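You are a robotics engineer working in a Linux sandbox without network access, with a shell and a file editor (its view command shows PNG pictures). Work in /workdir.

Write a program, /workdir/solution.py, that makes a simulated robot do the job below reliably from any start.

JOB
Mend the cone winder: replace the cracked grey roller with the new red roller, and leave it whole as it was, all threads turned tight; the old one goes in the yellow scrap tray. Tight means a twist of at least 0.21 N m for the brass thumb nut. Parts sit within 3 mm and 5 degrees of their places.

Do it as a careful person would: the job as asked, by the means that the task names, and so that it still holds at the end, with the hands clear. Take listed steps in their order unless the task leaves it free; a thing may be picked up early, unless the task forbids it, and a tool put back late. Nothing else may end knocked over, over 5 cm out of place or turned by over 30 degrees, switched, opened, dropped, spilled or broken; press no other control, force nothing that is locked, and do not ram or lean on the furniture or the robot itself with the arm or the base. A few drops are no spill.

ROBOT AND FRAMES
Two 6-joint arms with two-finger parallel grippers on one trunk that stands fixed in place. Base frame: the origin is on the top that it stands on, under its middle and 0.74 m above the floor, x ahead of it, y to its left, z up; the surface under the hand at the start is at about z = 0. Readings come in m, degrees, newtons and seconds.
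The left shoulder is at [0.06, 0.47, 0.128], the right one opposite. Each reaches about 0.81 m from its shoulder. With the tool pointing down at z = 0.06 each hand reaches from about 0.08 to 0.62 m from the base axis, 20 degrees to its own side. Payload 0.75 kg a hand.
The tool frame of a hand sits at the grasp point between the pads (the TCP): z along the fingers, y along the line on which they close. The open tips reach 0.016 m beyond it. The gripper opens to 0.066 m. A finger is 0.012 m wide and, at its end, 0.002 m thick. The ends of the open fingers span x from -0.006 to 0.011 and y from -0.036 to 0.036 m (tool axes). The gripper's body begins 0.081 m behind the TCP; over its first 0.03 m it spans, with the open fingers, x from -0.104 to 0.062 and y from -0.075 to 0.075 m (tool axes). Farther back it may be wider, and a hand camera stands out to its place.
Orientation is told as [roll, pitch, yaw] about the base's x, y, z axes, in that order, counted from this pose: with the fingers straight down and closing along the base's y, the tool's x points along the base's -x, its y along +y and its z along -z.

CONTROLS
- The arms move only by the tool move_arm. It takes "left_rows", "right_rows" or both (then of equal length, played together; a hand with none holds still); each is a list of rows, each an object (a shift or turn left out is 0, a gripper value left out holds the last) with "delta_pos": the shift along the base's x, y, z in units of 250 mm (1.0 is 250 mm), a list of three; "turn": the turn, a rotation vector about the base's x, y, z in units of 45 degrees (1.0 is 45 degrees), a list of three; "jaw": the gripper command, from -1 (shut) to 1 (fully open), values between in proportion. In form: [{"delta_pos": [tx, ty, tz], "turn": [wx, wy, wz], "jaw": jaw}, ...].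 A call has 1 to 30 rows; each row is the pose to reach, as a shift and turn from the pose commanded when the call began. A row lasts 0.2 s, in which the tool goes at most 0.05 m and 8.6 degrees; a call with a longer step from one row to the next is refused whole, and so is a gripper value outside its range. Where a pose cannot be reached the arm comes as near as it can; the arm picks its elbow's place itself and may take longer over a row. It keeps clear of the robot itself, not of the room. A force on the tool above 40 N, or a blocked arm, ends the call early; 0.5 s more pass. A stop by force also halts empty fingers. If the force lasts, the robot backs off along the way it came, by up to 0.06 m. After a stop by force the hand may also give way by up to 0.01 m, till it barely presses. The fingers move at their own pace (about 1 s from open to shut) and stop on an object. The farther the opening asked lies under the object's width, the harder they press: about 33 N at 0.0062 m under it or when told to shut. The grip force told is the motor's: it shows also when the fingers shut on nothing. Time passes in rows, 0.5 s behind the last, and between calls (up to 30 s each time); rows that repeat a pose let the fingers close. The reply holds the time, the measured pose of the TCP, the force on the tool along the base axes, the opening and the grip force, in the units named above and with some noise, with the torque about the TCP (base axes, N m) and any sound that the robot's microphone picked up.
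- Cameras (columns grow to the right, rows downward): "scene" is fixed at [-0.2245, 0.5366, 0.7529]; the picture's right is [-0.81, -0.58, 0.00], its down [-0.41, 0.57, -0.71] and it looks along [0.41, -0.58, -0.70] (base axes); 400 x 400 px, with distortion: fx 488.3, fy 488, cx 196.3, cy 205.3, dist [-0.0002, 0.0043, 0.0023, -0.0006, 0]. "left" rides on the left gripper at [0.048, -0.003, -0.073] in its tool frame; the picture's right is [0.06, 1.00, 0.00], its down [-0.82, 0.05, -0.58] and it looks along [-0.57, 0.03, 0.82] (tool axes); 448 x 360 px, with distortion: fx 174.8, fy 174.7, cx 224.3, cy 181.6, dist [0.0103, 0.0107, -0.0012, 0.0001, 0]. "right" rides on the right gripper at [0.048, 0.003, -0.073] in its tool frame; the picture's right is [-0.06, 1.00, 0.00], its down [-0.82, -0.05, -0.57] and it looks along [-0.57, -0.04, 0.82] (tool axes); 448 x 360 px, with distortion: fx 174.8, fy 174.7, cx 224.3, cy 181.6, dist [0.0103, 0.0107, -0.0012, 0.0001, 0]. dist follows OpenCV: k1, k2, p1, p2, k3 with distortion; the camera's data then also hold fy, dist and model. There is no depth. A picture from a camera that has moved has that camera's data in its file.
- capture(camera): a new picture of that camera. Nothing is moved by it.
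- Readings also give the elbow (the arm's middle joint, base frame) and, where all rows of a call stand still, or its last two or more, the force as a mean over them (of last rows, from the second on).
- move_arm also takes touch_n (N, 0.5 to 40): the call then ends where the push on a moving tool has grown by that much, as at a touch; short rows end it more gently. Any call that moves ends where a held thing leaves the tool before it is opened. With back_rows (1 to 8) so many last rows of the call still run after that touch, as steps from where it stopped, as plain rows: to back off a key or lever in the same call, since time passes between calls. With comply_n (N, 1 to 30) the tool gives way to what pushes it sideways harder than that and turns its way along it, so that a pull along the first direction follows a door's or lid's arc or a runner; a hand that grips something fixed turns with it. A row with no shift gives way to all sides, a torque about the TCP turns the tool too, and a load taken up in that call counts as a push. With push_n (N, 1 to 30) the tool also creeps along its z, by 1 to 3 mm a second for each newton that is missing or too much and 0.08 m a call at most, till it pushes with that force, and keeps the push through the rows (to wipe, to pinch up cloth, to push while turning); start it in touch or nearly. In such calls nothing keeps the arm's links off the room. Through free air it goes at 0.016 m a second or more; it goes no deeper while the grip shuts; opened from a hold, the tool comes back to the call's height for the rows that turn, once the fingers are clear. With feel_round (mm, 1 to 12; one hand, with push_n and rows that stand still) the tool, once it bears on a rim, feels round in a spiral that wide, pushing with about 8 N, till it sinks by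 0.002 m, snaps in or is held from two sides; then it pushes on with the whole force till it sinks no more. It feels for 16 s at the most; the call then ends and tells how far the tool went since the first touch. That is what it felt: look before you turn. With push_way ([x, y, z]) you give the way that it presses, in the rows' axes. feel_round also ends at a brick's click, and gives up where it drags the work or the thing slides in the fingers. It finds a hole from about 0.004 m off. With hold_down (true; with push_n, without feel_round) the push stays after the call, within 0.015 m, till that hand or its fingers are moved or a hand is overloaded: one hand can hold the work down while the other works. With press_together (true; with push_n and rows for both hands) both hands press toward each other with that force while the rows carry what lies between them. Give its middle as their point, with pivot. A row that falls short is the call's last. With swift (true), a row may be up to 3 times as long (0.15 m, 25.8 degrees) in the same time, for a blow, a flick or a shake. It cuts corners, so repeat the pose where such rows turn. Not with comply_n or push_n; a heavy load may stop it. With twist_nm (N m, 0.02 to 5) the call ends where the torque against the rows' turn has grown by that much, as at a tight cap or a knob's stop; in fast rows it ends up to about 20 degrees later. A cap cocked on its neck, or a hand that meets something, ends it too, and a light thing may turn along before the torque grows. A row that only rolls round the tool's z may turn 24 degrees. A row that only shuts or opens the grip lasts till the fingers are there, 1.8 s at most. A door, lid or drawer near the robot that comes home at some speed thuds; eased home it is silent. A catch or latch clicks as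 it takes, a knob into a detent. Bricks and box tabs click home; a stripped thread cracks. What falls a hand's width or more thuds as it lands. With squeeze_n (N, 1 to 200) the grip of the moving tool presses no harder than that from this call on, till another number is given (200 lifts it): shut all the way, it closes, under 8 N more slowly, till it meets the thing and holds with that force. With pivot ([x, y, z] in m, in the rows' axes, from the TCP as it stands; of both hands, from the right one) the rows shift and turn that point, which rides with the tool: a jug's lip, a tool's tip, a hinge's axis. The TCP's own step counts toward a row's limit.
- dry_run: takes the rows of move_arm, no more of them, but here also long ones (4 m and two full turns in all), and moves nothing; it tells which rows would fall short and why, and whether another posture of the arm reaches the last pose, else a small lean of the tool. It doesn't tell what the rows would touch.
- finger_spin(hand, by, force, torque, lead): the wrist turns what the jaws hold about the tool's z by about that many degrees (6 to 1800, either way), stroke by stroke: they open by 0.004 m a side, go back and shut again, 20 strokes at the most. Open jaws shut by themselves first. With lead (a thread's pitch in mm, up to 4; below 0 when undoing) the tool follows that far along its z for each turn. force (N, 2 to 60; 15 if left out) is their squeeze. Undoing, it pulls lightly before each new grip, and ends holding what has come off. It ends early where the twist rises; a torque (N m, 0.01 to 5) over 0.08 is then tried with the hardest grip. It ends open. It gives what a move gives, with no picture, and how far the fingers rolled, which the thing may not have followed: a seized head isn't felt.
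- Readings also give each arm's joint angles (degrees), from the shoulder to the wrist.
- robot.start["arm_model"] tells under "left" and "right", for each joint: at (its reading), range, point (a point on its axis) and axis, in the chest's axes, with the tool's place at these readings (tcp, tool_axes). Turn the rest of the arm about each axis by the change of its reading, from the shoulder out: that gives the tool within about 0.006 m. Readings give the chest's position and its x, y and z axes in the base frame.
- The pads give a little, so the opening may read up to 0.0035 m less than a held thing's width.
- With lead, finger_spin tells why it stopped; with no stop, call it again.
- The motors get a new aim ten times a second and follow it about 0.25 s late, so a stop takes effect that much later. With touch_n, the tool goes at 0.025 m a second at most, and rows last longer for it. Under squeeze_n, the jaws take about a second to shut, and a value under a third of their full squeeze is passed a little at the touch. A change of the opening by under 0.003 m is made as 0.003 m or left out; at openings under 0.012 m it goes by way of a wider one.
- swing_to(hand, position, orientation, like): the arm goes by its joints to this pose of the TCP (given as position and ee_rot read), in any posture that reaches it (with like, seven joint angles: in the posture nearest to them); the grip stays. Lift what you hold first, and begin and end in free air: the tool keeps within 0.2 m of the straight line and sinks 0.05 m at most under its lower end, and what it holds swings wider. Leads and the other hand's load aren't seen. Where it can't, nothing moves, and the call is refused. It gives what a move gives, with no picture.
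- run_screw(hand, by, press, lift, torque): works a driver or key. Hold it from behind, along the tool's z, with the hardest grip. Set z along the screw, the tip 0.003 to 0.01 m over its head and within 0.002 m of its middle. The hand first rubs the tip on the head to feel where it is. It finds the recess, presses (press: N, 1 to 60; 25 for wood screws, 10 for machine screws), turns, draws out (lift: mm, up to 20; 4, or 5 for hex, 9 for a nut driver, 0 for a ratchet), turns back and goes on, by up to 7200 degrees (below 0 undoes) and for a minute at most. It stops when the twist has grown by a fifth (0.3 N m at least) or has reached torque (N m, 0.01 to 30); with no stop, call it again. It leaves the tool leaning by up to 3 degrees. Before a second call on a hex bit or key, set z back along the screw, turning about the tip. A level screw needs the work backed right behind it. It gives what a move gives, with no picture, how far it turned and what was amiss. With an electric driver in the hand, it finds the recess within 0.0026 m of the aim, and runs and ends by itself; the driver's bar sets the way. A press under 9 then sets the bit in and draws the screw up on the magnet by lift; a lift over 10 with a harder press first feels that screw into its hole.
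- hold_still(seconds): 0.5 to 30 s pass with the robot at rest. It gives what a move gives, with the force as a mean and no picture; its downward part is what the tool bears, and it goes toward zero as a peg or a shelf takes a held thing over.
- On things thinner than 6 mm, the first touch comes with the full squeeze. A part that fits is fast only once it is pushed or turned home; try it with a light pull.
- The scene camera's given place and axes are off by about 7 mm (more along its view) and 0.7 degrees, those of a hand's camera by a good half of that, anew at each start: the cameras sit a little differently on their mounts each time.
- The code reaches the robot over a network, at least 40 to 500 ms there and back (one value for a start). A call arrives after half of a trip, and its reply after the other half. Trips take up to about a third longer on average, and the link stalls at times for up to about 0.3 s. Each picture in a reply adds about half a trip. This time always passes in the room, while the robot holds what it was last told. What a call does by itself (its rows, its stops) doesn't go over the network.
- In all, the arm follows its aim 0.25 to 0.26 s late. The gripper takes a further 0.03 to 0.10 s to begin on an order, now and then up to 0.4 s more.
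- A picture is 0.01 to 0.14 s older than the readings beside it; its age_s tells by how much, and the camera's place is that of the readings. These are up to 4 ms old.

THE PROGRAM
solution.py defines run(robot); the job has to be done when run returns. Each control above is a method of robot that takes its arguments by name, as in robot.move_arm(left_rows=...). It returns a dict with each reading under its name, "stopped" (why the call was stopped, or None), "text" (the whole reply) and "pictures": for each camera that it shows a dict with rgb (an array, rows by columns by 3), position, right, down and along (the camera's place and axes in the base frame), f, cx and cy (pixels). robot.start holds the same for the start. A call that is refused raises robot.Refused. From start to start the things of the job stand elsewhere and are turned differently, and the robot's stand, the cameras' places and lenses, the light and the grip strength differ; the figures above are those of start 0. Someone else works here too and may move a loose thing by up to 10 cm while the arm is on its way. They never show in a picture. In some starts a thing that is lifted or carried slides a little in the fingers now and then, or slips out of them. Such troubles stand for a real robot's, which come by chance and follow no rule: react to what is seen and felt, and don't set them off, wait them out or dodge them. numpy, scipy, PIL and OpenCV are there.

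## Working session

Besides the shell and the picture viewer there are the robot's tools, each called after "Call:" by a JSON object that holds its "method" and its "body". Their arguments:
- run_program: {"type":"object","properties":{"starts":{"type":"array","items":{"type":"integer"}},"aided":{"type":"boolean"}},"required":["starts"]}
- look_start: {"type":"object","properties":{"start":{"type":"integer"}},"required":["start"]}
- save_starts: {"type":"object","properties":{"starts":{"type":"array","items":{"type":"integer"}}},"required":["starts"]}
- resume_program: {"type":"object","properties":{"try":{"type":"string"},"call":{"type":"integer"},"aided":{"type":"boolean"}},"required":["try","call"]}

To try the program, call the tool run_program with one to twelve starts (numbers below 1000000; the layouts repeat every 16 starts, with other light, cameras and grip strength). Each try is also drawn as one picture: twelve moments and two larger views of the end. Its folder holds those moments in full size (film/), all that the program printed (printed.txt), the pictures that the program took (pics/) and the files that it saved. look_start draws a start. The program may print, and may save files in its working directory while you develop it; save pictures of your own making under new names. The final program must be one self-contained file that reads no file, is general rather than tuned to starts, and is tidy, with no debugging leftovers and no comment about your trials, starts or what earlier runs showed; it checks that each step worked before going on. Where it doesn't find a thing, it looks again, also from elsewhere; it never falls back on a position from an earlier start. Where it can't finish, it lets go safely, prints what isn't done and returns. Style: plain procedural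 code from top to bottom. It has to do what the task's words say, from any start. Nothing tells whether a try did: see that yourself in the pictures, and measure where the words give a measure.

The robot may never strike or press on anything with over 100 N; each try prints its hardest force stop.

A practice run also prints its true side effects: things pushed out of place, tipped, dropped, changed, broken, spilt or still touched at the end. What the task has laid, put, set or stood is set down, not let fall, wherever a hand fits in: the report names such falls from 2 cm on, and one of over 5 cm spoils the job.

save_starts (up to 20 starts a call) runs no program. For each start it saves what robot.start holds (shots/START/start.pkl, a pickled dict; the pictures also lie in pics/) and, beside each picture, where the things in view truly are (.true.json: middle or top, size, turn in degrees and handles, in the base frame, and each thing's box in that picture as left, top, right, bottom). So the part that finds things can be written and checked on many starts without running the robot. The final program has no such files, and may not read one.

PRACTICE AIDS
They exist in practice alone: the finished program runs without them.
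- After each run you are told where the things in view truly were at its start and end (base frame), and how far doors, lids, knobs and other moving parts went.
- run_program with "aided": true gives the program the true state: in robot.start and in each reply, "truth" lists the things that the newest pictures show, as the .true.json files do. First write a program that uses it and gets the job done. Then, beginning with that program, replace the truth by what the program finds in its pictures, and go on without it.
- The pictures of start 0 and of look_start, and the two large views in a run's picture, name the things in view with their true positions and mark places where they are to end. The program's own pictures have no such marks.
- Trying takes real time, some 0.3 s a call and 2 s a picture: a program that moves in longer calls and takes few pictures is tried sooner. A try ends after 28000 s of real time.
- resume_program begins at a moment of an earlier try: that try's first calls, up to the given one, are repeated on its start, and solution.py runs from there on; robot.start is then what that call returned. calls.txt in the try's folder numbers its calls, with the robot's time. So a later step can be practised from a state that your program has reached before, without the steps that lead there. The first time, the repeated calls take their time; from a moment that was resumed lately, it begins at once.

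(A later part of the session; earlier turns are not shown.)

```bash
cd /workdir; sed -n 480,980p src/f_job.py
```

```text
def push_clear(job, arm, name, kind, pose):
    """Pushes a part out of a tight place, in short steps and only as far as it yields; False if there is no way."""
    pushes = islice(pushes_for(job, arm, name, kind, pose), 0, 120, 3)
    start, end = next((ends for ends in pushes if reaches(arm, raised(ends[0], 0.09), *ends)), (None, None))
    if start is None:
        return False
    arm.jaw = -1.0
    go_over(job, arm, start)
    move(arm, raised(start, 0.04))
    must(slide(arm, start, TIPS), "the fingers did not get down beside the %s" % name)
    for share in np.linspace(0, 1, 10)[1:]:
        goal = moved(start, share * gap(start, end))
        if not nudge(arm, goal, TIPS) or apart(arm.pose, goal) > 6 * MM:
            break
    job.places[name] = kind, moved(pose, gap(start, arm.pose) * [1, 1, 0, 0, 0, 0])
    move(arm, raised(arm.pose, 0.03), pace=0.01)
    return True


def locate(job, arm, name):
    """Finds a loose part, gives it room if need be, and ends close above it; gives what close_in gives."""
    for _ in range(4):
        cramped = []
        for place in likely_places(job, arm, name):
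            kind, pose, goal = close_in(job, arm, name, place)
            if goal is not None:
                job.places[name] = kind, pose
                return kind, pose, goal
            cramped += [(kind, pose)] if kind else []
        if not any(push_clear(job, arm, name, kind, pose) for kind, pose in cramped):
            break
    raise Trouble("the %s is not to be seen within reach" % name)


# ---------------------------------------------------------------- taking and setting down

TURNING_LEAN = -40 * DEG  # a quarter turn from this lean keeps the gripper off the table


def shut_on(arm, kind, grip, squeeze=25):
    before = arm.width
    set_jaw(arm, 0, squeeze_n=squeeze)
    if abs(arm.width - FORMS[kind].width) > 3 * MM:
        set_jaw(arm, before)
        raise Trouble("the fingers missed the %s" % kind)
    arm.held, arm.grip = kind, grip


def let_go(arm, margin=0.016):
    set_jaw(arm, FORMS[arm.held].width + margin)
    arm.held, arm.tied = None, False


def foot(arm):
    return arm.grip[:3, 3]


def lean_of(arm):
    """How far the hand leans when the part in it rests as it did."""
    return -np.arcsin(arm.grip[0, 2])


def refind(view, kind, pose, sigma):
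    """The better fit of a form on the table near this pose, by its edges or by its silhouette."""
    shape, mask = FORMS[kind].shape, hidden(view)
    fits = [fit(seen, shape, pose, sigma, mask, (8, 5, 3, 2, 2)) for seen in (view, silhouette(view))]
    return max(fits, key=lambda found: found.share)


def get_round(arm, kind, goal):
    """Lowers the open fingers round a form, less widely open if they are held up; False if they still are."""
    arrived = slide(arm, goal, PAD)
    if not arrived and arm.pose[2, 3] < goal[2, 3] + 0.015:
        nudge(arm, goal, PAD, 4 * MM)
        set_jaw(arm, FORMS[kind].width + 0.006)
        arrived = slide(arm, goal, PAD)
    return arrived and settle(arm, goal, PAD, height=1 * MM)


def take_from_table(job, arm, name):
    """Takes a loose part from above; one that lies ready on the turning spot is taken with the hand leaning."""
    (kind, pose, goal), spot = locate(job, arm, name), job.spots["turning"]
    pose = squared(kind, pose, yaw_of(pose if FORMS[kind].period == ONE_WAY else goal))
    if kind != name and apart(pose, spot) < 0.025 and abs(yaw_of(pose) - yaw_of(spot)) < 20 * DEG:
        move(arm, raised(pose @ inverse(grip_on(kind, TURNING_LEAN)), 0.025))
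        found = refind(capture(arm), kind, pose, RESTING)
        must(is_good(found, 15, 0.4), "the %s is not where it was" % name)
        pose = level(found.pose, found.pose[2, 3])
        goal = pose @ inverse(grip_on(kind, TURNING_LEAN))
    if not get_round(arm, kind, goal):
        move(arm, raised(arm.pose, 0.03), pace=0.01)
        push_clear(job, arm, name, kind, pose)
        raise Trouble("the hand did not get down to the %s" % name)
    shut_on(arm, kind, inverse(arm.pose) @ pose)
    arm.grip[1, 3] = 0
    del job.places[name]
    move(arm, raised(arm.pose, 0.02), pace=0.01)


def set_down(job, arm, name, spot):
    """Lowers the held part onto a spot until it rests there, lets go and draws back."""
    go_over(job, arm, spot @ inverse(arm.grip))
    move(arm, raised(spot, 0.02) @ inverse(arm.grip), pace=0.02)
    see_grip(job, arm, capture(arm))
    move(arm, raised(spot, 0.008) @ inverse(arm.grip), pace=0.005)
    slide(arm, raised(spot, -10 * MM) @ inverse(arm.grip), foot(arm), 3.5 * MM, 2.5)
    job.places[name] = arm.held, level(arm.pose @ arm.grip, spot[2, 3])
    let_go(arm)
    move(arm, raised(arm.pose, 0.035), pace=0.01)


def check_place(job, arm, name):
    kind, pose = job.places[name]
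    found = refind(capture(arm), kind, pose, LOOSE)
    must(is_good(found, 30, 0.45), "the %s is not where it was put" % name)
    job.places[name] = kind, found.pose


def lay_on_turning_spot(job, arm, name):
    """Lays a fallen part ready for turning or, where the hand has taken it leaning, gives it a quarter turn."""
    spot = job.spots["turning"]
    if arm.held != name and abs(lean_of(arm) - TURNING_LEAN) < 6 * DEG:
        spot = spot @ frame(turn([0, -np.pi / 2, 0]), (0, 0, -corners_of(*FORMS[arm.held].shape)[:, 0].min()))
    set_down(job, arm, name, spot)


# ---------------------------------------------------------------- parts on the winder

def on_winder(arm, name, grip, lift=0.0, yaw=0.0, aside=(0, 0)):
    """The tool's pose that has a part, held so, this far over its place on the winder."""
    return arm.winder @ PARTS[name].seat @ flat(*aside, yaw, lift) @ inverse(grip)


def over_seat(arm):
    """The held part's pose, seen from its place on the winder."""
    return inverse(arm.winder @ PARTS[arm.held].seat) @ arm.pose @ arm.grip


def lift_of(arm):
    return over_seat(arm)[2, 3]


def way_in(arm, name):
    """The grip on a part on the winder and its yaw; the left hand has to lean to reach that far."""
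    if arm.name == "right":
        return grip_on(name), 0.0
    seat = arm.winder @ PARTS[name].seat
    return grip_on(name, max(lean_to(arm, *seat[:2, 3]), 0)), polar(arm, seat[:3, 3])[1] - yaw_of(seat)


def come_down_to(job, arm, name):
    """Brings the open fingers round a part that sits on the winder."""
    (grip, yaw), lift = way_in(arm, name), job.fitted[name]
    arm.jaw = 1.0
    go_over(job, arm, on_winder(arm, name, grip, lift, yaw))
    look(job, arm)
    arm.jaw = 2 * opening_for(name) / OPEN - 1
    move(arm, on_winder(arm, name, grip, lift + 0.03, yaw))
    look(job, arm)
    must(slide(arm, on_winder(arm, name, grip, lift, yaw), PAD), "the hand did not get down to the %s" % name)


def is_held_well(arm, leeway=1.0):
    """Whether the held part is upright in the fingers, and they have it by its middle."""
    return -arm.grip[2, 2] > np.cos(leeway * 7 * DEG) and abs(arm.grip[0, 3]) < leeway * 0.013


def draw_off(job, arm):
    """Notes where the held part sits, and lifts it straight up until it is clear of the winder; False if it sticks."""
    name = arm.held
    if name in job.fitted:
        job.centres.setdefault(name, np.clip(over_seat(arm)[:2, 3], -1.2 * MM, 1.2 * MM))
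    tip, stride, pulls = (STUD_TOP, 3, 1) if "nut" in name else (PIN_TOP, 8, 3)
    goal = at_height(arm, arm.pose, (tip + 8) * MM)
    went = any(holds(arm) and slide(arm, goal, foot(arm), stride * MM, 7) for _ in range(pulls))
    check_hold(arm)
    if went:
        arm.tied = False
        job.fitted.pop(name, None)
        look(job, arm)
    return went


def take_off(job, arm, name):
    come_down_to(job, arm, name)
    grip, yaw = way_in(arm, name)
    goal = on_winder(arm, name, grip, job.fitted[name], yaw)
    must(settle(arm, goal, PAD, 0.5 * MM), "the hand did not get round the %s" % name)
    shut_on(arm, name, inverse(arm.pose) @ goal @ grip)
    arm.tied = True
    look(job, arm)
    must(draw_off(job, arm), "the %s sticks" % name)


TRIES = np.array([(0, 0), (0, 0), (0, 0), (0, -1), (1, 0), (0, 1), (-1, 0), (0, 0), (1, 1), (-1, -1), (1, -1),
                  (-1, 1), (2, 0), (0, 2), (-2, 0), (0, -2)]) * 0.7 * MM


def pass_tip(job, arm, tip, centre):
    """Lowers the held part over a tip; where it is blocked, it allows for the hand's drift and tries round about."""
    name, drift = arm.held, np.zeros(2)
    entry = tip - PARTS[name].seat[2, 3]
    if lift_of(arm) < entry - 2.5 * MM:
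        return
    for aside in centre + TRIES:
        if lift_of(arm) < entry + 2 * MM:
            dip(arm, lift_of(arm) - entry - 4 * MM)
        else:
            slide(arm, on_winder(arm, name, arm.grip, entry + 4 * MM, 0, centre), foot(arm))
        look(job, arm)
        must(is_held_well(arm, 1.6), "the %s has shifted in the fingers" % name)
        settle(arm, on_winder(arm, name, arm.grip, entry + 3 * MM, 0, aside - drift), foot(arm), 0.3 * MM)
        arm.tied = True
        dip(arm, lift_of(arm) - entry + 7 * MM)
        drift = np.clip(drift + 0.4 * (over_seat(arm)[:2, 3] - aside), -1.5 * MM, 1.5 * MM)
        look(job, arm)
        askew = abs(over_seat(arm)[2, 0]) * (0.047 if name == "bar" else 0)  # one end may be caught on its stud
        if lift_of(arm) + askew < entry - 2.8 * MM:
            return
    raise Trouble("the %s does not go on" % name)


def put_on(job, arm):
    """Lowers the held part onto its place, a nut onto the start of its thread, and lets go."""
    name = arm.held
    rest, centre = FREE if "nut" in name else 0.0, job.centres.get(name, job.centres["core"])
    go_over(job, arm, on_winder(arm, name, arm.grip))
    look(job, arm)
    if rest:
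        move(arm, on_winder(arm, name, arm.grip, 0.022), pace=0.02)
    for tip in PARTS[name].tips:
        pass_tip(job, arm, tip, centre)
    for attempt in range(2 if rest else 5):
        if lift_of(arm) > rest + 1 * MM:
            if attempt and not rest:  # it may be caught on a shoulder
                wiggle(arm)
            goal = on_winder(arm, name, arm.grip, rest - 4 * MM, 0, centre)
            slide(arm, goal, foot(arm), (3 if rest else 6) * MM, 6)
            look(job, arm)
    must(lift_of(arm) < 8 * MM, "the %s does not go down" % name)
    let_go(arm, 0.009 if rest else 0.016)
    job.fitted[name] = rest


def check_seat(job, arm, name):
    if lowest(arm, arm.pose) < PARTS[name].seat[2, 3] + FORMS[name].hold:
        slide(arm, raised(arm.pose, 0.02), PAD, 0.01)
    offset = seat_offset(job, arm, name, [0.0])
    must(offset is not None and np.linalg.norm(offset[:3]) < 2.5 * MM, "the %s does not sit in its place" % name)


# ---------------------------------------------------------------- the thumb nuts

SWING = 45 * DEG     # the open fingers clear the roller's pin within this roll to either side
FACET = 45 * DEG     # the turn from one of a nut's flats to the next
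STEP = 0.23 * MM     # what a stroke from side to side lifts a nut
FREE = 5.5 * MM      # the length of the thread
TIGHT = 0.38         # the wrist's torque, its own friction included, at a nut that is well over 0.21 N m


def grip_nut(job, arm, name, yaw):
    grip = grip_on(name)
    goal = on_winder(arm, name, grip, job.fitted[name], yaw)
    must(settle(arm, goal, PAD, 0.8 * MM, 2.5 * MM, 6), "the hand is held up at the %s" % name)
    shut_on(arm, name, inverse(arm.pose) @ goal @ grip, 200)
    arm.tied = True


def roll(arm, by, **options):
    """Turns the hand about its own axis, counter-clockwise from above, the other joints slack."""
    q = arm.q.copy()
    q[5] += by * np.sign(forward(arm, q)[1][5, 5])
    return step_to(arm, q, **options)


def unscrew(job, arm, name):
    """Turns a nut counter-clockwise, stroke by stroke, and from the end of its thread on tries to lift it."""
    come_down_to(job, arm, name)
    for stroke in range(46):
        if job.fitted[name] == FREE and stroke % 9 == 0:
            grip_nut(job, arm, name, 0.0)
            look(job, arm)
            if draw_off(job, arm):
                return
            let_go(arm, 0.009)
        grip_nut(job, arm, name, -SWING)
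        must(roll(arm, 2 * SWING), "the %s does not turn" % name)
        job.fitted[name] = min(job.fitted[name] + STEP, FREE)
        let_go(arm, 0.009)
        if stroke % 5 == 0:
            look(job, arm)
    raise Trouble("the %s does not come off" % name)


def run_down(job, arm, name):
    """Turns a nut clockwise, stroke by stroke, until it meets the bar; gives the hand's yaw there."""
    for stroke in range(1, 40):
        grip_nut(job, arm, name, SWING)
        free = roll(arm, -2 * SWING, twist_nm=0.25)
        yaw = yaw_of(over_seat(arm))
        let_go(arm, 0.009)
        job.fitted[name] = max(job.fitted[name] - STEP, 0)
        if stroke % 4 == 0 or not free:
            offset = seat_offset(job, arm, name, [job.fitted[name]])
            must(offset is not None, "the %s is not on its stud" % name)
            job.fitted[name] = np.clip(offset[2], 0, FREE)
            if not free and offset[2] < 1.2 * MM:
                return yaw
    raise Trouble("the %s does not run down" % name)


def tighten(job, arm, name, yaw):
    """Turns a nut on by its flats, in small steps, until two readings in a row show it tight; gives their torque."""
    job.fitted[name] = 0.0
    for _ in range(4):
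        grip_nut(job, arm, name, yaw % FACET)
        torques = [0.0]
        while len(torques) < 14 and min(torques[-2:]) < TIGHT:
            goal = on_winder(arm, name, grip_on(name), 0, yaw_of(over_seat(arm)) - 2.5 * DEG)
            must(nudge(arm, goal, PAD, 0), "the hand is held up at the %s" % name)
            torques.append(arm.reply[arm.name + "_ft_torque"][2])
        yaw = yaw_of(over_seat(arm))
        let_go(arm, 0.009)
        if min(torques[-2:]) >= TIGHT:
            return np.mean(torques[-2:])
        look(job, arm)
    raise Trouble("the %s does not get tight" % name)


# ---------------------------------------------------------------- the steps of the job

def prepare(job, arm, name):
    """Moves the other arm out of the way, finds the winder and calibrates this arm on it."""
    retire(job, job.left if arm is job.right else job.right)
    if arm is job.right:
        go_over(job, arm, shift(0.2, -0.2, 0.26) @ down(0))
    find_winder(job, arm, UNKNOWN)
    must(survey(job, arm), "the %s arm's looks at the winder don't agree" % arm.name)
    arm.jaw = 1.0
    arm.keep_out = find_keep_out(job, arm)
    if arm is job.right:
        find_spare(job, arm, "red roller")
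        choose_spots(job, arm)


def fetch(job, arm, name):
    """Gets the part into the hand from wherever it is; one that has fallen over and goes back on is righted."""
    if not arm.held and name in job.fitted:
        (unscrew if "nut" in name else take_off)(job, arm, name)
    for _ in range(7):
        ready = arm.held == name and see_grip(job, arm, capture(arm)) and is_held_well(arm)
        if ready or arm.held and name == "grey roller":
            job.unsure.discard(name)
            return
        if arm.held:
            lay_on_turning_spot(job, arm, name)
        take_from_table(job, arm, name)
    raise Trouble("the %s does not stand upright" % name)


def park(job, arm, name):
    fetch(job, arm, name)
    set_down(job, arm, name, job.spots[name])
    check_place(job, arm, name)


def in_tray(arm, tray):
    """The held part's spot in the middle of the tray, turned so that the hand leans across its arm."""
    yaw = polar(arm, tray[:3, 3])[1] + 90 * DEG - yaw_of(inverse(arm.grip))
    return flat(*tray[:2, 3], yaw, 4 * MM)


def lies_in(job, arm, name, tray):
    """Whether the part shows in the tray, standing or lying."""
    arm.jaw = 1.0
    view = look_down(job, arm, *tray[:2, 3], 0.13)
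    return filled_share(view, TRAY_INSIDE, tray, hidden(view), of_hue(view, PARTS[name].hue)) > 0.006


def scrap(job, arm, name):
    tray = find_tray(job, arm)
    if name not in job.places or not lies_in(job, arm, name, tray):
        fetch(job, arm, name)
        job.spots[name] = in_tray(arm, tray)
        go_over(job, arm, job.spots[name] @ inverse(arm.grip))
        view = capture(arm)
        found = fit(view, TRAY, level(tray), UNKNOWN / 2, blind(arm, view), (12, 8, 5, 3, 2, 2))
        must(is_good(found, 50, 0.5), "the tray is not where it was")
        set_down(job, arm, name, in_tray(arm, found.pose))
        must(lies_in(job, arm, name, found.pose), "the %s is not in the tray" % name)
    retire(job, arm)


def refit(job, arm, name):
    if arm.held or job.fitted.get(name) != 0:
        fetch(job, arm, name)
        put_on(job, arm)
    check_seat(job, arm, name)


def screw_on(job, arm, name):
    if name in job.fitted:
        come_down_to(job, arm, name)
    else:
        fetch(job, arm, name)
        put_on(job, arm)
    torque = tighten(job, arm, name, run_down(job, arm, name))
    nudge(arm, on_winder(arm, name, grip_on(name)), PAD, 0)
    check_seat(job, arm, name)
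    print("The %s is tight: the wrist read %.2f N m." % (name, torque))


def recover(job, arm, name):
    """Frees the hand from the winder, and looks where the winder is now and whether the part is on it."""
    job.unsure.add(name)
    if arm.held and not holds(arm):
        job.places[name] = name, level(arm.pose)
        let_go(arm)
    if arm.tied and ("nut" in name and name in job.fitted or not draw_off(job, arm)):
        let_go(arm, 0.009)
    if apart(arm.pose, arm.winder) > 0.15 and name not in job.fitted:
        return
    grip, yaw = way_in(arm, name)
    go_over(job, arm, on_winder(arm, name, grip, 0, yaw))
    try:
        look(job, arm)
    except Trouble:
        find_winder(job, arm, LOOSE)
        go_over(job, arm, on_winder(arm, name, grip, 0, yaw))
    if not arm.held:
        set_jaw(arm, OPEN)
        tips = PARTS[name].tips - PARTS[name].seat[2, 3]
        offset = seat_offset(job, arm, name, [0.0, FREE, *tips[tips < 0.03]], (SEATED, CAUGHT))
        job.fitted.pop(name, None)
        job.places.setdefault(name, (name, level(arm.pose)))
        if offset is not None:
            del job.places[name]
            job.fitted[name] = np.clip(offset[2], 0, FREE) if "nut" in name else offset[2] * (offset[2] > 2 * MM)


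def give_up(job, arm, name):
    """Leaves what the hand holds on the winder or sets it down, and takes the hand away."""
    for _ in range(3):
        try:
            if arm.held and holds(arm) and not arm.tied:
                set_down(job, arm, name, job.spots[name if arm is job.left else "turning"])
            if arm.held:
                let_go(arm, 0.009)
            retire(job, arm)
            return
        except (Trouble, arm.robot.Refused) as trouble:
            print("The hand is not clear yet: %s." % trouble)


STEPS = [
    ("calibrate the right arm", prepare, "right", None),
    ("take off the cone core", park, "right", "core"),
    ("unscrew the far nut", park, "right", "far nut"),
    ("unscrew the near nut", park, "right", "near nut"),
    ("take off the bar", park, "right", "bar"),
    ("calibrate the left arm", prepare, "left", None),
    ("put the grey roller in the tray", scrap, "left", "grey roller"),
    ("fit the red roller", refit, "right", "red roller"),
    ("put the bar back", refit, "right", "bar"),
    ("screw the far nut tight", screw_on, "right", "far nut"),
    ("screw the near nut tight", screw_on, "right", "near nut"),
    ("put the cone core back", refit, "right", "core"),
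    ("take the hand away", lambda job, arm, name: retire(job, arm), "right", None),
]


def carry_out(job, step, arm, name):
    for attempt in range(6):
        try:
            if attempt and name:
                recover(job, arm, name)
            step(job, arm, name)
            return True
        except (Trouble, arm.robot.Refused) as trouble:
            print("Trouble: %s." % trouble)
    give_up(job, arm, name)
    return False


def run(robot):
    # What is known of the parts: the lifts of those on the winder, where over their seats they were seen to sit, the
    # forms and poses of the loose ones, where each is to be put down, and which may not stand upright.
    job = SimpleNamespace(left=make_arm(robot, "left"), right=make_arm(robot, "right"),
                          fitted={name: 0.0 for name in PARTS if name != "red roller"}, centres={}, places={},
                          spots={}, unsure={"red roller"})
    for done, (_, step, side, name) in enumerate(STEPS):
        if not carry_out(job, step, getattr(job, side), name):
            print("Not done: %s." % "; ".join(text for text, *_ in STEPS[done:]))
            return
    print("The winder is mended.")
```

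```bash
cd /workdir; cat src/d_model.py src/e_cal.py
```

```text
# ---------------------------------------------------------------- shapes, in mm
# The winder's frame lies on the table under the roller's pin, its x toward the yarn guide, its y along the bar.

ANY = "any"
BLUE = (0.0, -1.0, 1.0)
WARM = (0.7, 0.0, -0.7)
RED = (0.7, -0.7, 0.0)
YELLOW = (0.4, 0.3, -0.7)
DARK = (-0.3, -0.3, -0.3)


def body(low, high, tone=None, edges="tbs", reach=99, hides=True):
    """A convex body between two rings of corners; one without a tone only hides what lies behind it."""
    return SimpleNamespace(low=low * MM, high=high * MM, tone=tone, edges=edges, reach=reach, hides=hides)


def cone(x, y, r0, z0, r1, z1, *args, **kwargs):
    angle = np.arange(36) * 10 * DEG
    rings = [np.c_[x + r * np.cos(angle), y + r * np.sin(angle), z + 0 * angle] for r, z in ((r0, z0), (r1, z1))]
    return body(*rings, *args, **kwargs)


def rim(x, y, r, z, tone, reach=99):
    return cone(x, y, r, z - 0.02, r, z, tone, "tb", reach, False)


def slab(x0, x1, y0, y1, z0, z1, round_by, *args, **kwargs):
    r = round_by
    corners = []
    for k, centre in enumerate([(x1 - r, y1 - r), (x0 + r, y1 - r), (x0 + r, y0 + r), (x1 - r, y0 + r)]):
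        angle = (k + np.linspace(0, 1, 7 if r > 3 else 2)) * np.pi / 2
        corners.append(centre + r * np.c_[np.cos(angle), np.sin(angle)])
    corners = np.vstack(corners)
    return body(*[np.c_[corners, np.full(len(corners), z)] for z in (z0, z1)], *args, **kwargs)


def wedge(x0, x1, y0, y1, z, inward, tone=None):
    """A body that stands on a rectangle, and whose two faces toward -x and +x lean inward by so much."""
    return body(*[np.array([[x1 - b, y1, h], [x0 + a, y1, h], [x0 + a, y0, h], [x1 - b, y0, h]])
                  for a, b, h in ((0, 0, 0), (*inward, z))], tone)


def placed(bodies, pose, reach=99):
    """The bodies at this pose; their edges count only once a fit is within reach pixels."""
    return [SimpleNamespace(**{**vars(b), "low": apply(pose, b.low), "high": apply(pose, b.high),
                               "reach": min(b.reach, reach)}) for b in bodies]


def roller_shape(tone):
    return [rim(0, 0, 4.35, 48, DARK, 5), rim(0, 0, 8, 48, ANY, 5), cone(0, 0, 8, 16, 8, 48, ANY, "s", 3),
            cone(0, 0, 20, 0, 20, 16, tone)]


CORE = [rim(0, 0, 4.55, 85, DARK, 5), rim(0, 0, 11.55, 85, ANY), cone(0, 0, 23, 0, 13.2, 83, ANY, "sb")]
NUT = [rim(0, 0, 3.35, 15, DARK, 3), rim(0, 0, 13.75, 15, ANY), cone(0, 0, 13.75, 3.5, 13.75, 15, ANY, "b", 2)]
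UPTURNED_NUT = [NUT[0], cone(0, 0, 8, 11.5, 8, 15, DARK, "b", 3)] + placed(NUT[1:], shift(0, 0, -3.5 * MM))
ROLLER_SIDE = [cone(0, 0, 20, 0, 20, 16, ANY), cone(0, 0, 8, 16, 8, 48, ANY, "ts")]
BAR = [rim(0, 0, 8.8, 8, ANY, 3), rim(47, 0, 3.8, 8, ANY, 2), rim(-47, 0, 3.8, 8, ANY, 2),
       slab(-60.7, 60.7, -12.75, 12.75, 0.2, 7.9, 0.2, ANY)]
TRAY = [slab(-67, 67, -67, 67, 2, 25, 12, YELLOW)]
TRAY_INSIDE = [slab(-55, 55, -55, 55, 14, 15, 8)]
LEAFLET = [wedge(-96.5, 96.5, -210, 210, 265, (96, 96), ANY)]
AROUND_LEAFLET = [wedge(-106, 250, -245, 245, 275, (100, 0))]
GUIDE = [slab(69, 73, 11, 33, 82, 103, 1), cone(71, 22, 2, 19, 2, 85), cone(71, 22, 6, 14, 6, 19)]
BASE = [cone(0, 47, 9, 14, 8, 40), cone(0, -47, 9, 14, 8, 40), cone(-110, 0, 7, 32, 7, 68),
        cone(-73, 0, 52, 28.4, 52, 31.5, WARM), slab(16.35, 76.3, -42.05, -28.05, 13.98, 14, 0.1, WARM, hides=False),
        slab(-137, 81.7, -64.25, 64.25, 3.9, 13.05, 15.6, BLUE)]

# A finger's gripping face: x of its two long edges at the tip, how they spread behind it, and the tip's z.
FINGER = SimpleNamespace(far=-2.5 * MM, near=8.2 * MM, spread=0.303, tip=17.5 * MM, back=0.7 * MM, taper=0.06)


ROUND, BOTH_WAYS, ONE_WAY = 0.0, np.pi, 2 * np.pi  # the turn after which a thing looks the same again


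def form(shape, hold, width, period=ROUND, aside=2.5):
    """A part as it rests: the height at which the pads take it, how far off the wrist's axis, and the opening."""
    return SimpleNamespace(shape=shape, hold=hold * MM, width=width * MM, period=period, aside=aside * MM)


def lying(shape, tilt, at, width, period=ONE_WAY):
    """The form of a part that has fallen toward x and is taken this far up its axis."""
    tilted = placed(shape, frame(turn([0, tilt * DEG, 0])) @ shift(0, 0, -at * MM))
    height = -corners_of(*tilted)[:, 2].min()
    return form(placed(tilted, shift(0, 0, height)), height / MM + 3, width, period)


FORMS = {
    "core": form(CORE, 54, 34.7),
    "far nut": form(NUT, 14.5, 26.4, aside=0),
    "near nut": form(NUT, 14.5, 26.4, aside=0),
    "bar": form(BAR, 10.5, 25.2, BOTH_WAYS),
    "grey roller": form(roller_shape(ANY), 38, 15.0),
    "red roller": form(roller_shape(RED), 38, 15.0),
    "lying core": lying([cone(0, 0, 23, 0, 13, 85, ANY)], 96.7, 45, 36.5),
    "upturned nut": form(UPTURNED_NUT, 13, 26.4),
    "nut on its rim": lying([cone(0, 0, 13.5, 0, 13.5, 11.5, ANY)], 90, 5.75, 26.4, BOTH_WAYS),
    "roller on its rim": lying(ROLLER_SIDE, 90, 10, 39),
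    "lying roller": lying(ROLLER_SIDE, 110.6, 10, 39),
}


def part(seat, tips, hue, falls):
    return SimpleNamespace(seat=seat, tips=np.array(tips) * MM, hue=hue, falls=falls)


PIN_TOP, STUD_TOP = 101, 58
FALLEN_NUT, FALLEN_ROLLER = ["upturned nut", "nut on its rim"], ["roller on its rim", "lying roller"]

# Each part: its foot's place on the winder (turned as the hand comes), the heights of the tips that it has to pass on
# its way down, its hue, and the forms that it may have after a fall.
PARTS = {
    "core": part(flat(0, 0, 180 * DEG, 0.056), [PIN_TOP, 66], (0.05, 0.08), ["lying core"]),
    "far nut": part(flat(0, 0.047, 90 * DEG, 0.048), [STUD_TOP], (0.31, 1.0), FALLEN_NUT),
    "near nut": part(flat(0, -0.047, 90 * DEG, 0.048), [STUD_TOP], (0.31, 1.0), FALLEN_NUT),
    "bar": part(flat(0, 0, 90 * DEG, 0.040), [66, STUD_TOP], (0.05, 0.06), []),
    "grey roller": part(flat(0, 0, 180 * DEG, 0.018), [PIN_TOP], (0.08, 0.12), FALLEN_ROLLER),
    "red roller": part(flat(0, 0, 180 * DEG, 0.018), [PIN_TOP], (1.0, 0.25), FALLEN_ROLLER),
}
PAD = (0, 0, 0.008)  # the middle of the pads' grip, in the tool's frame
TIPS = np.array([(FINGER.far + FINGER.near) / 2, 0, FINGER.tip])


def grip_on(name, lean=0.0):
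    """The pose in the tool's frame in which a form is taken."""
    return inverse(shift(0, 0, FORMS[name].hold) @ down(0, lean) @ shift(-FORMS[name].aside, 0, -PAD[2]))


def winder_bodies(fitted, before=None, reach=0):
    """The winder with parts at these lifts over their seats, front to back; with before, only what hides that part."""
    roller = any("roller" in name for name in fitted)
    posts = [cone(0, y, 3, 48 if "bar" in fitted else 40, 3, STUD_TOP) for y in (47, -47)]
    pin = [cone(0, 0, 4, 66, 4, PIN_TOP), cone(0, 0, 8, 48, 8, 66)] if roller else [cone(0, 0, 4, 18, 4, PIN_TOP)]
    bodies = list(GUIDE)
    for name, each in PARTS.items():
        bodies += {"far nut": pin, "bar": posts}.get(name, [])
        if name == before:
            return bodies
        if name in fitted:
            bodies += placed(FORMS[name].shape, raised(each.seat, fitted[name]), reach)
    return bodies + BASE


def finger_hulls(width):
    def section(side, z, x0, x1, thick):
        return [[x, side * (width / 2 + y * MM), z * MM] for x in (x0 * MM, x1 * MM) for y in (0, thick)]

    hulls = []
    for side in (-1, 1):
        hulls.append(np.array(section(side, 17.5, -2.5, 9, 3) + section(side, -50, -23, 30, 33)))
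        hulls.append(np.array(section(side, -45, -21, 36, 36) + section(side, -66, -42, 36, 36)))
    return hulls


def finger_edges(width):
    """Points on the edges of both gripping faces, and the edges' directions."""
    f = FINGER
    points, tangents = [], []
    for side in (-1, 1):
        far, near = np.linspace(3, 58, 22) * MM, np.linspace(3, 38, 16) * MM
        across = f.far + (f.near - f.far) * np.linspace(0.2, 0.8, 6)
        for x, behind, tangent in [(f.far - f.spread * far, far, [-f.spread, 0, -1]),
                                   (f.near + f.spread * near, near, [-f.spread, 0, 1]),
                                   (across, 0 * across, [-1, 0, 0])]:
            points.append(np.c_[x, side * (width / 2 + f.back + f.taper * behind), f.tip - behind])
            tangents.append(np.tile(side * np.array(tangent), (len(x), 1)))
    return np.vstack(points), np.vstack(tangents)


# ---------------------------------------------------------------- calibration

def fit_fingers(arm, views):
    """Finds where the camera sits on the hand from the fingers' edges; gives that and its information."""
    steps = np.arange(-13, 13.1, 1.0) * MM
    grid = np.stack(np.meshgrid(steps, steps, steps), -1).reshape(-1, 3)
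    score = -0.02 * (grid ** 2).sum(1) / (8 * MM) ** 2
    for view in views:
        points, tangents = finger_edges(view.width)
        normals = edge_normals(view, arm.mount, points, tangents)[1]
        light = cv2.GaussianBlur(np.log(view.image.mean(2) + 20), (0, 0), 1.2)
        pixels = project(view, arm.mount, points[None] - grid[:, None])
        slope = sum(sample(cv2.Sobel(light, -1, 1 - k, k), pixels) * normals[:, k] for k in (0, 1))
        score += np.clip(slope / 0.4, -0.3, 1).mean(1) / len(views)
    x = np.r_[grid[score.argmax()], 0, 0, 0]
    for reach in (3, 2, 2):
        founds = []
        for view in views:
            points, tangents = finger_edges(view.width)
            pixels, normals = edge_normals(view, moved(arm.mount, x), points, tangents)
            offset, strength = find_edges(view, pixels, normals, DARK, reach)
            keep = (strength > 0.06) & (np.abs(pixels - [224, 180]) < [218, 174]).all(1)
            founds.append(np.c_[points, pixels + offset[:, None] * normals, normals][keep])

        def misses(y):
            each = [edge_misses(v, moved(arm.mount, y), found) for v, found in zip(views, founds)]
            return np.concatenate(each) / np.sqrt(len(views))

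        x, info = solve(misses, x, CAL_SIGMA[:6], soft=0.4 / np.sqrt(len(views)), rounds=2)
    return x, info


def calibrate(arm, views, fits, fingers):
    """Solves for the arm's calibration from sightings of the winder; gives the winder's pose and each misfit."""
    slack = np.diag(np.r_[[0.4 * MM] * 3, [0.12 * DEG] * 3] ** 2)
    sights = []
    for view, found in zip(views, fits):
        seen = inverse(view.camera) @ found.pose
        spread = np.linalg.inv(found.info + np.eye(6)) + slack
        sights.append((view, seen, np.linalg.cholesky(np.linalg.inv(spread)).T))
    mount, mount_info = fingers
    mount_root = np.linalg.cholesky(np.linalg.inv(
        np.linalg.inv(mount_info + np.eye(6)) + np.diag(np.r_[[0.5 * MM] * 3, [0.2 * DEG] * 3] ** 2))).T

    def misses(x):
        out = [mount_root @ (x[:6] - mount)]
        for view, seen, root in sights:
            camera = forward(arm, view.q + bend(x, view.torque))[0] @ true_mount(arm, x)
            out.append(root @ gap(np.eye(4), inverse(flat(*x[18:])) @ camera @ seen))
        return np.concatenate(out)

    rough = [*fits[-1].pose[:2, 3], yaw_of(fits[-1].pose)]
    x = np.r_[mount, arm.cal[6:], rough]
    sigma, mean = np.r_[CAL_SIGMA, 1, 1, 1], np.r_[CAL_MEAN, rough]
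    x = solve(misses, x, sigma, mean, rounds=2)[0]
    x = solve(misses, x, sigma, mean, soft=3, rounds=2)[0]
    arm.cal = x[:18]
    arm.pose = true_pose(arm, arm.q)
    return flat(*x[18:]), np.linalg.norm(misses(x).reshape(-1, 6), axis=1)
```

```bash
cd /workdir; cat src/c_see.py; cat dev/hooks.py | head -120
```

```text
# ---------------------------------------------------------------- outlines in pictures

TABLE_HUE = (-0.165, 0.18)


def project(view, camera, points):
    pic = view.picture
    local = (np.asarray(points) - camera[:3, 3]) @ camera[:3, :3]
    depth = np.maximum(local[..., 2], MM)
    x, y = np.clip(local[..., 0] / depth, -3, 3), np.clip(local[..., 1] / depth, -3, 3)
    k1, k2, p1, p2, k3 = pic["dist"]
    r = x * x + y * y
    gain = 1 + r * (k1 + r * (k2 + r * k3))
    return np.stack([pic["cx"] + pic["f"] * (x * gain + 2 * p1 * x * y + p2 * (r + 2 * x * x)),
                     pic["cy"] + pic["fy"] * (y * gain + p1 * (r + 2 * y * y) + 2 * p2 * x * y)], -1)


def sample(image, pixels, outside=None):
    pixels = pixels.astype(np.float32)
    border = cv2.BORDER_REPLICATE if outside is None else cv2.BORDER_CONSTANT
    return cv2.remap(image, pixels[..., 0], pixels[..., 1], cv2.INTER_LINEAR, borderMode=border,
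                     borderValue=outside or 0)


def profiles(view, pixels, normals, steps):
    """The colours along each normal, averaged a little along the edge."""
    along = normals[:, ::-1] * [1, -1]
    line = steps[None, :, None] * normals[:, None]
    return sum(sample(view.image, (pixels + side * along)[:, None] + line) for side in (-1, 0, 1)) / 3


def find_edges(view, pixels, normals, tone, reach):
    """How far along each outward normal the tone ends, and how sharply."""
    steps = np.arange(-reach - 3, reach + 3.01, 0.5)
    light = np.log(profiles(view, pixels, normals, steps) + 12)
    slope = 2 * ndimage.gaussian_filter1d(light, 1.6, axis=1, order=1, mode="nearest")
    if tone == ANY:
        slope = np.linalg.norm(slope - 0.6 * slope.mean(2, keepdims=True), axis=2)
    else:
        slope = -slope @ np.array(tone)
    best = np.argmax(slope * np.exp(-0.5 * (steps / (1.2 * reach)) ** 2) * (np.abs(steps) <= reach), axis=1)
    offset, strength = steps[best], slope[np.arange(len(best)), best]
    for _ in range(2):
        colours = profiles(view, pixels + offset[:, None] * normals, normals, np.arange(-2.5, 2.51, 0.5)) ** 2.2
        outer = colours[:, -2:].mean(1)
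        contrast = colours[:, :2].mean(1) - outer
        cover = ((colours[:, 2:-2] - outer[:, None]) * contrast[:, None]).sum((1, 2))
        offset = offset + np.clip(0.5 * cover / ((contrast ** 2).sum(1) + 1e-6) - 1.75, -0.6, 0.6)
    return offset, strength


def corners_of(*bodies):
    return np.vstack([ring for body in bodies for ring in (body.low, body.high)])


def footprint(corners):
    """The outermost of these corners as seen from above, counter-clockwise."""
    return cv2.convexHull(np.float32(corners[:, :2]))[:, 0].astype(float)


def segments(body, eye):
    """The pairs of corners that make up a convex body's outline from this eye."""
    low, high = body.low, body.high
    n = len(low)
    i = np.arange(n)
    j = (i + 1) % n
    up = high.mean(0) - low.mean(0)
    side = (np.cross(low[j] - low, high - low) * (eye - low)).sum(1) > 0
    top, bottom = up @ (eye - high[0]) > 0, up @ (eye - low[0]) < 0
    kinds = {"t": np.c_[i + n, j + n][side != top], "b": np.c_[i, j][side != bottom],
             "s": np.c_[j, j + n][side != side[j]]}
    return np.vstack([kinds[kind] for kind in body.edges])


def outline(view, camera, body):
    """Evenly spread points of the body's outline, their pixels and outward normals."""
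    corners = corners_of(body)
    seen = project(view, camera, corners)
    pairs = segments(body, camera[:3, 3])
    lengths = np.clip(np.linalg.norm(seen[pairs[:, 1]] - seen[pairs[:, 0]], axis=1), 1e-6, 500)
    ends = np.r_[0, np.cumsum(lengths)]
    marks = np.arange(1.25, ends[-1], 2.5)
    k = np.searchsorted(ends, marks) - 1
    a, b = corners[pairs[k, 0]], corners[pairs[k, 1]]
    points = a + (b - a) * ((marks - ends[k]) / lengths[k])[:, None]
    pixels, normals = edge_normals(view, camera, points, b - a)
    inward = ((pixels - project(view, camera, corners.mean(0))) * normals).sum(1) < 0
    normals[inward] *= -1
    return points, pixels, normals


def edge_normals(view, camera, points, tangents):
    pixels = project(view, camera, points)
    normals = (project(view, camera, points + 1e-4 * tangents) - pixels)[:, ::-1] * [-1, 1]
    return pixels, normals / (np.linalg.norm(normals, axis=1)[:, None] + 1e-12)


def cover(mask, view, camera, corners, margin=2):
    hull = cv2.convexHull(np.round(project(view, camera, corners)).astype(np.int32))
    cv2.fillConvexPoly(mask, hull, 1)
    if margin:
        cv2.polylines(mask, [hull], True, 1, 2 * margin + 1)


def hidden(view, things=(), margin=2):
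    """The pixels that the fingers, the picture's rim and these (bodies, pose) pairs hide."""
    mask = np.ones(view.image.shape[:2], np.uint8)
    mask[3:-3, 3:-3] = 0
    if view.tool is not None:
        for corners in finger_hulls(view.width):
            cover(mask, view, view.camera, apply(view.tool, corners), margin)
    for bodies, pose in things:
        for body in bodies:
            cover(mask, view, view.camera, apply(pose, corners_of(body)), margin)
    return mask


def hues_of(view):
    """Each pixel's hue, the logarithms of red over green and of green over blue, less the cast seen on the table."""
    light = cv2.GaussianBlur(view.image, (0, 0), 0.6)
    hues = -np.diff(np.log(light + 10))
    green = (hues[..., 1] - hues[..., 0] > 0.2) & (hues < [0.15, 0.6]).all(2) & (light[..., 1] > 50)
    cast = np.median(np.r_[hues[green], [TABLE_HUE]], axis=0) - TABLE_HUE
    return hues - cast * np.interp(light.mean(2, keepdims=True), [225, 250], [1, 0])


def of_hue(view, hue):
    """The pixels that have this hue, or one that glare has paled."""
    hues, hue = hues_of(view), np.array(hue)
    depth = np.clip(hues @ hue / (hue @ hue), np.interp(view.image.max(2), [130, 240], [0.8, 0.3]), 1.1)
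    return np.linalg.norm(hues - depth[..., None] * hue, axis=2) < 0.15 + 0.1 * depth * np.hypot(*hue)


def silhouette(view):
    """The view with all that isn't green table made plain light, which hides glints and shadows."""
    light = np.interp(np.linalg.norm(hues_of(view) - TABLE_HUE, axis=2), [0.13, 0.27], [100, 200])
    light = cv2.GaussianBlur(cv2.morphologyEx(np.float32(light), cv2.MORPH_CLOSE, np.ones((3, 3))), (0, 0), 0.7)
    return SimpleNamespace(**{**vars(view), "image": np.dstack([light] * 3)})


def filled_share(view, bodies, pose, mask, pixels):
    """How much of what shows of the bodies is made up of these pixels."""
    inside = np.zeros_like(mask)
    for body in bodies:
        cover(inside, view, view.camera, apply(pose, corners_of(body)), 0)
    inside = inside > mask
    return (inside & pixels).sum() / max(inside.sum(), 1)


def is_free(mask, pixels):
    index = np.clip(np.round(pixels).astype(int), 0, [mask.shape[1] - 1, mask.shape[0] - 1])
    return mask[index[..., 1], index[..., 0]] == 0


def match_edges(view, bodies, pose, mask, reach):
    """Pairs the visible outlines of the bodies, listed front to back, with edges of the picture."""
    camera = inverse(pose) @ view.camera
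    mask = mask.copy()
    found = [np.zeros((0, 8))]
    for body in bodies:
        if body.tone is not None and reach <= body.reach:
            points, pixels, normals = outline(view, camera, body)
            free = is_free(mask, pixels)
            if free.any():
                points, pixels, normals = points[free], pixels[free], normals[free]
                offset, strength = find_edges(view, pixels, normals, body.tone, reach)
                found.append(np.c_[points, pixels + offset[:, None] * normals, normals, strength > 0.025])
        if body.hides:
            cover(mask, view, camera, corners_of(body))
    found = np.vstack(found)
    return found[found[:, 7] > 0, :7], len(found)


def edge_misses(view, camera, found):
    return ((project(view, camera, found[:, :3]) - found[:, 3:5]) * found[:, 5:7]).sum(1)


def fit(view, bodies, guess, sigma, mask, reaches, pivot=0.0):
    """Fits a thing's pose to the picture; sigma tells how far it may shift and turn about a point up its own axis."""
    def pose_at(y):
        return guess @ shift(0, 0, pivot) @ twist(y) @ shift(0, 0, -pivot)

    x, info, good, count = np.zeros(6), np.zeros((6, 6)), 0, 0
    for reach in reaches:
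        found, count = match_edges(view, bodies, pose_at(x), mask, reach)
        if len(found) < 8:
            return SimpleNamespace(pose=guess, info=np.zeros((6, 6)), share=0.0, count=0)
        noise = max(1.0, reach / 2)

        def misses(y):
            return edge_misses(view, inverse(pose_at(y)) @ view.camera, found) / noise

        x, info = solve(misses, x, sigma, soft=0.45, rounds=2)
        good = int((np.abs(misses(x)) * noise < 0.7).sum())
    return SimpleNamespace(pose=pose_at(x), info=info, share=good / count, count=good)


def plane_pixels(view, xs, ys, height):
    return project(view, view.camera, np.stack(np.meshgrid(xs, ys, [height], indexing="ij"), -1)[:, :, 0])


def edge_map(view, mask, xs, ys, height, tone):
    """The directions of the edges on a level plane: signed for a tone, else as doubled angles."""
    pixels = plane_pixels(view, xs, ys, height)
    light = cv2.GaussianBlur(np.log(sample(view.image, pixels) + 12), (0, 0), 1.2)
    dx, dy = np.gradient(light, axis=(0, 1))
    if tone == ANY:
        dx, dy = [d - 0.6 * d.mean(2, keepdims=True) for d in (dx, dy)]
        edges = ((dx + 1j * dy) ** 2).sum(2) / ((dx ** 2 + dy ** 2).sum(2) + 0.025 ** 2)
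    else:
        edges = -(dx + 1j * dy) @ np.array(tone)
        edges /= np.hypot(np.abs(edges), 0.03)
    return edges * is_free(mask, pixels)


def level_rings(body):
    """The level rings that stand for a body in a search."""
    if np.ptp(body.high[:, 2]) > MM:
        ring = footprint(corners_of(body))
        return [np.c_[ring, np.full(len(ring), corners_of(body)[:, 2].mean())]]
    return [body.high, body.low] if body.high[0, 2] - body.low[0, 2] > 0.03 else [body.high]


def ring_marks(ring, cell):
    """Evenly spread points of a level ring and its outward normals, as complex numbers."""
    corners = np.r_[ring, ring[:1]] @ [1, 1j, 0]
    ends = np.r_[0, np.cumsum(np.abs(np.diff(corners)))]
    marks = np.arange(cell / 2, ends[-1], cell)
    sides = np.diff(corners)[np.searchsorted(ends, marks) - 1]
    return np.interp(marks, ends, corners), -1j * sides / np.abs(sides)


def search(view, bodies, mask, centre, radius, yaws, cell, count):
    """The upright poses within radius of centre that match the picture's edges best."""
    outlined = [b for b in bodies if b.tone is not None and b.reach > 5]
    half = int(np.hypot(*corners_of(*outlined)[:, :2].T).max() / cell) + 2
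    steps = np.arange(-half - int(radius / cell), half + int(radius / cell) + 1) * cell
    xs, ys = centre[0] + steps, centre[1] + steps
    scores = np.zeros((len(yaws), len(steps) - 2 * half, len(steps) - 2 * half))
    for body in outlined:
        for ring in level_rings(body):
            edges = edge_map(view, mask, xs, ys, centre[2] + ring[0, 2], body.tone)
            points, normals = ring_marks(ring, cell)
            for score, spin in zip(scores, np.exp(1j * np.array(yaws))):
                pattern = np.zeros((2 * half + 1, 2 * half + 1), complex)
                index = np.round(points * spin / cell) + half * (1 + 1j)
                np.add.at(pattern, (index.real.astype(int), index.imag.astype(int)),
                          (normals * spin) ** (2 if body.tone == ANY else 1))
                for part in (np.real, np.imag):
                    score += cv2.matchTemplate(np.float32(part(edges)), np.float32(part(pattern)), cv2.TM_CCORR)
    poses = []
    for _ in range(count):
        k, i, j = np.unravel_index(scores.argmax(), scores.shape)
        poses.append(flat(xs[i + half], ys[j + half], yaws[k], centre[2]))
        scores[:, max(i - 5, 0):i + 6, max(j - 5, 0):j + 6] = -np.inf
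    return poses




# ======== development hooks (not part of the final program)
import pickle as _pickle, time as _time, traceback as _tb, copy as _copy
_LOG=[];_FITS=[];_STATES=[];_J={};_DEPTH=[0]
class _Proxy:
    def __init__(s,r): s._r=r;s.start=r.start;s.Refused=r.Refused
    def __getattr__(s,n):
        f=getattr(s._r,n)
        def g(**k):
            try: r=f(**k)
            except s._r.Refused as e:
                print('REFUSED',n,e);_LOG.append((n,k,e.args));raise
            _LOG.append((n,k,r))
            extra=[l for l in r['text'].split('\n') if l and not l.startswith(('clock','left_','right_','chest','taken','stops so far')) and 'joints allow' not in l and 'stops so far' not in l]
            if (r.get('stopped') or extra) and n!='dry_run': _say('!! %s t=%s stopped=%s %s'%(n,r.get('clock'),r.get('stopped'),' | '.join(extra)[:300]))
            return r
        return g
np.set_printoptions(precision=2,suppress=True,linewidth=200)
_OUT=[]
def _say(s):
    line='%4d %s%s'%(len(_LOG),' '*_DEPTH[0],s);_OUT.append(line)
    if s.startswith(('XX','!!')) and 'torque grew' not in s and not ('out of reach' in s and sum('out of reach' in o for o in _OUT)>3): print(line[:150])
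def fmt(e): return '[%s | %s]'%(' '.join('%.1f'%v for v in e[:3]*1e3),' '.join('%.1f'%v for v in e[3:]/DEG))
_fit=fit
def fit(view,bodies,guess,sigma,mask,*a,**k):
    f=_fit(view,bodies,guess,sigma,mask,*a,**k)
    n=[i+1 for i,l in enumerate(_LOG) if l[0]=='capture' and any(p is view.picture for p in l[2]['pictures'].values())]
    found,_=match_edges(view,bodies,f.pose,mask,2);cam=inverse(f.pose)@view.camera
    _FITS.append(dict(call=n[0] if n else 0,uv=project(view,cam,found[:,:3]),miss=edge_misses(view,cam,found),share=f.share,count=f.count,pose=f.pose,guess=guess,camera=view.camera,tool=view.tool,width=view.width,nb=len(bodies),fitted=dict(_J['job'].fitted) if _J else None,sigma=sigma))
    return f
def _last(): F=_FITS[-1];return 'f%d %.2f/%d'%(len(_FITS)-1,F['share'],F['count'])
def _arm(a):
    r=a.reply;n=a.name
    return 'w %.1f F %s b %.1f Tz %.2f'%(a.width*1e3,np.round(r[n+'_contact_force']).astype(int),support(a),r[n+'_ft_torque'][2])
def _freeze(job):
    d={k:v for k,v in vars(job).items() if k not in('left','right')}
    for n in('left','right'): d[n]={k:v for k,v in vars(getattr(job,n)).items() if k not in('robot',)}
    return _copy.deepcopy(d)
def _wrap(name,after=None,head=False):
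    if name not in globals(): return
    f=globals()[name]
    def g(*a,**k):
        if a and hasattr(a[0],'fitted'): _J['job']=a[0]
        if head:
            _say('%s %s'%(name,[x for x in a if isinstance(x,str)] or ''));_DEPTH[0]+=1
            if _J: _STATES.append((len(_LOG),name,_freeze(_J['job'])))
        try: r=f(*a,**k)
        except Trouble as t:
            if not hasattr(t,'told'): t.told=1;_say('XX %s: %s'%(name,t))
            raise
        finally:
            if head: _DEPTH[0]-=1
        if after:
            s=after(r,*a,**k)
            if s: _say(s)
        return r
    g.__name__=name;globals()[name]=g
def _look(r,job,arm,*a,**k):
    s='look %s W %s'%(_last(),fmt(np.r_[arm.winder[:3,3],Rotation.from_matrix(arm.winder[:3,:3]).as_euler('xyz')]))
    if arm.held:
        F=_FITS[-2];s+=' held %.2f/%d grip %s seat %s'%(F['share'],F['count'],fmt(gap(np.eye(4),inverse(grip_on(arm.held))@arm.grip)),fmt(gap(np.eye(4),inverse(arm.winder@PARTS[arm.held].seat)@arm.pose@arm.grip)))
    return s
for _n in 'push_clear choose_spots screw_on lay_on_turning_spot close_in give_up take_off unscrew set_down take_from_table put_on run_down pass_tip draw_off locate retire tighten recover park scrap refit prepare'.split(): _wrap(_n,head=True)
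_wrap('look',_look)
_wrap('slide',lambda r,arm,goal,point=(0,0,0),*a,**k:'slide %s %s %s'%(r,fmt(miss_at(arm.pose,goal,point)),_arm(arm)))
_wrap('settle',lambda r,arm,goal,point=(0,0,0),*a,**k:'settle %s %s'%(r,fmt(miss_at(arm.pose,goal,point))) if not r or len(a)<3 else None)
_wrap('survey',lambda r,job,arm:'survey %s %s mount %s zeros %s shares %s'%(r,arm.name,fmt(arm.cal[:6]),arm.cal[6:12]/DEG,[round(F['share'],2) for F in _FITS[-8:]]))
_wrap('seat_offset',lambda r,job,arm,name,*a:'seat %s %s %s'%(name,_last(),r is not None and fmt(r)))
def _loose(r,job,arm,view,name,near,radius,*a):
    idx=[k for k,F in enumerate(_FITS) if F['call']==_FITS[-1]['call']]
    def tag(p):
        k=[k for k in idx if _FITS[k]['pose'] is p];return 'f%d %.2f/%d'%(k[0],_FITS[k[0]]['share'],_FITS[k[0]]['count']) if k else ''
    top=sorted(idx,key=lambda k:-_FITS[k]['share']*min(_FITS[k]['count'],30))[:2]
    return 'loose %s %s'%('; '.join('%s %s %d %s'%(k,(p[:3,3]*1e3).round().astype(int),round(yaw_of(p)/DEG),tag(p)) for k,p in r[:2]),'' if r else 'none, best '+str(['%s %s'%(tag(_FITS[k]['pose']),(_FITS[k]['pose'][:3,3]*1e3).round().astype(int)) for k in top]))
_wrap('see_loose',_loose)
_wrap('reach_for',lambda r,*a:'no reach' if r is None else 'reach yaw %.0f tilt %.0f'%(yaw_of(r)/DEG,np.arccos(min(1,-r[2,2]))/DEG) if abs(abs(yaw_of(r))-90*DEG)>5*DEG or r[2,2]>-0.99 else None)
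_wrap('go_over',lambda r,job,arm,goal:'carried at %.0f'%(1e3*lowest(arm,arm.pose)) if arm.held else None)
_wrap('choose_spots',lambda r,job,arm:'spots %s'%{k:v[:2,3] for k,v in job.spots.items()})
_wrap('check_place',lambda r,job,arm,name:'stands %s %s'%(_last(),fmt(gap(_FITS[-1]['guess'],_FITS[-1]['pose']))))
_wrap('dip',lambda r,arm,depth:'dip %.1f -> %s %s'%(depth*1e3,fmt(gap(np.eye(4),over_seat(arm))),_arm(arm)))
_wrap('nudge',lambda r,arm,goal,point=None,rise=None,**k:'step Tz %.2f w %.1f %s'%(arm.reply[arm.name+'_ft_torque'][2],arm.width*1e3,fmt(gap(np.eye(4),over_seat(arm)))) if arm.held and _STATES and _STATES[-1][1]=='tighten' else None)
def _roll(r,arm,by,**k):
    name=arm.held;rel=inverse(arm.winder@PARTS[name].seat)@arm.pose@grip_on(name)
    if abs(by)<10*DEG: return 'step Tz %.2f w %.1f'%(arm.reply[arm.name+'_ft_torque'][2],arm.width*1e3)
    return 'roll %s %s %s'%(r,fmt(gap(np.eye(4),rel)),_arm(arm))
_wrap('roll',_roll)
STEPS=[(t,globals().get(s.__name__,s),a,b) for t,s,a,b in STEPS]
def _thaw(d,robot):
    job=SimpleNamespace(**{'unsure':set(),'centres':{'core':np.zeros(2)},**d})
    for n in('left','right'): setattr(job,n,SimpleNamespace(robot=robot,**{'keep_out':CORNER,**d[n]}))
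    _J['job']=job
    return job
_SENDS=[];_send=send
def send(arm,path,plays,**k):
    q0,p0=arm.q,arm.play.copy();r=_send(arm,path,plays,**k)
    _SENDS.append((len(_LOG),arm.name,q0,path[-1],p0,plays[-1],arm.q,arm.effort,arm.tied,arm.width,support(arm),arm.pose));return r
_run=run
def run(robot):
    t=_time.process_time()
    try: _run(_Proxy(robot))
    except Exception as e: print('EXC',repr(e),[(f.name,f.lineno) for f in _tb.extract_tb(e.__traceback__) if f.name!='g'])
    finally:
        open('trace.txt','w').write('\n'.join(_OUT)+'\n')
        _pickle.dump((_J.get('start',robot.start),_LOG,_FITS,_STATES,_freeze(_J['job']) if _J else None,_SENDS),open('log.pkl','wb'));print('cpu',round(_time.process_time()-t,1),'calls',len(_LOG),'pics',sum(l[0]=='capture' for l in _LOG))
_wrap('see_grip',lambda r,job,arm,view:'grip %s %s %s'%(r,_last(),fmt(gap(np.eye(4),inverse(grip_on(arm.held))@arm.grip))) if not r or _FITS[-1]['sigma'] is not IN_HAND or _STATES[-1][1] in('close_in',) else None)
_wrap('lies_in',lambda r,*a:'in tray %s'%r)
_wrap('push_clear',lambda r,job,arm,name,kind,pose:'pushed %s from %s to %s tool yaw %.0f axis %s'%(r,(pose[:3,3]*1e3).round(),(job.places[name][1][:3,3]*1e3).round(),yaw_of(arm.pose)/DEG,arm.pose[:2,2]))
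_wrap('find_keep_out',lambda r,*a:'keep out %s'%('CORNER' if r is CORNER else (r[0].low[1:3,:2]*1e3).round().tolist()))
_wrap('wiggle',lambda r,arm:'wiggle -> %s %s'%(fmt(gap(np.eye(4),over_seat(arm))),_arm(arm)))
```

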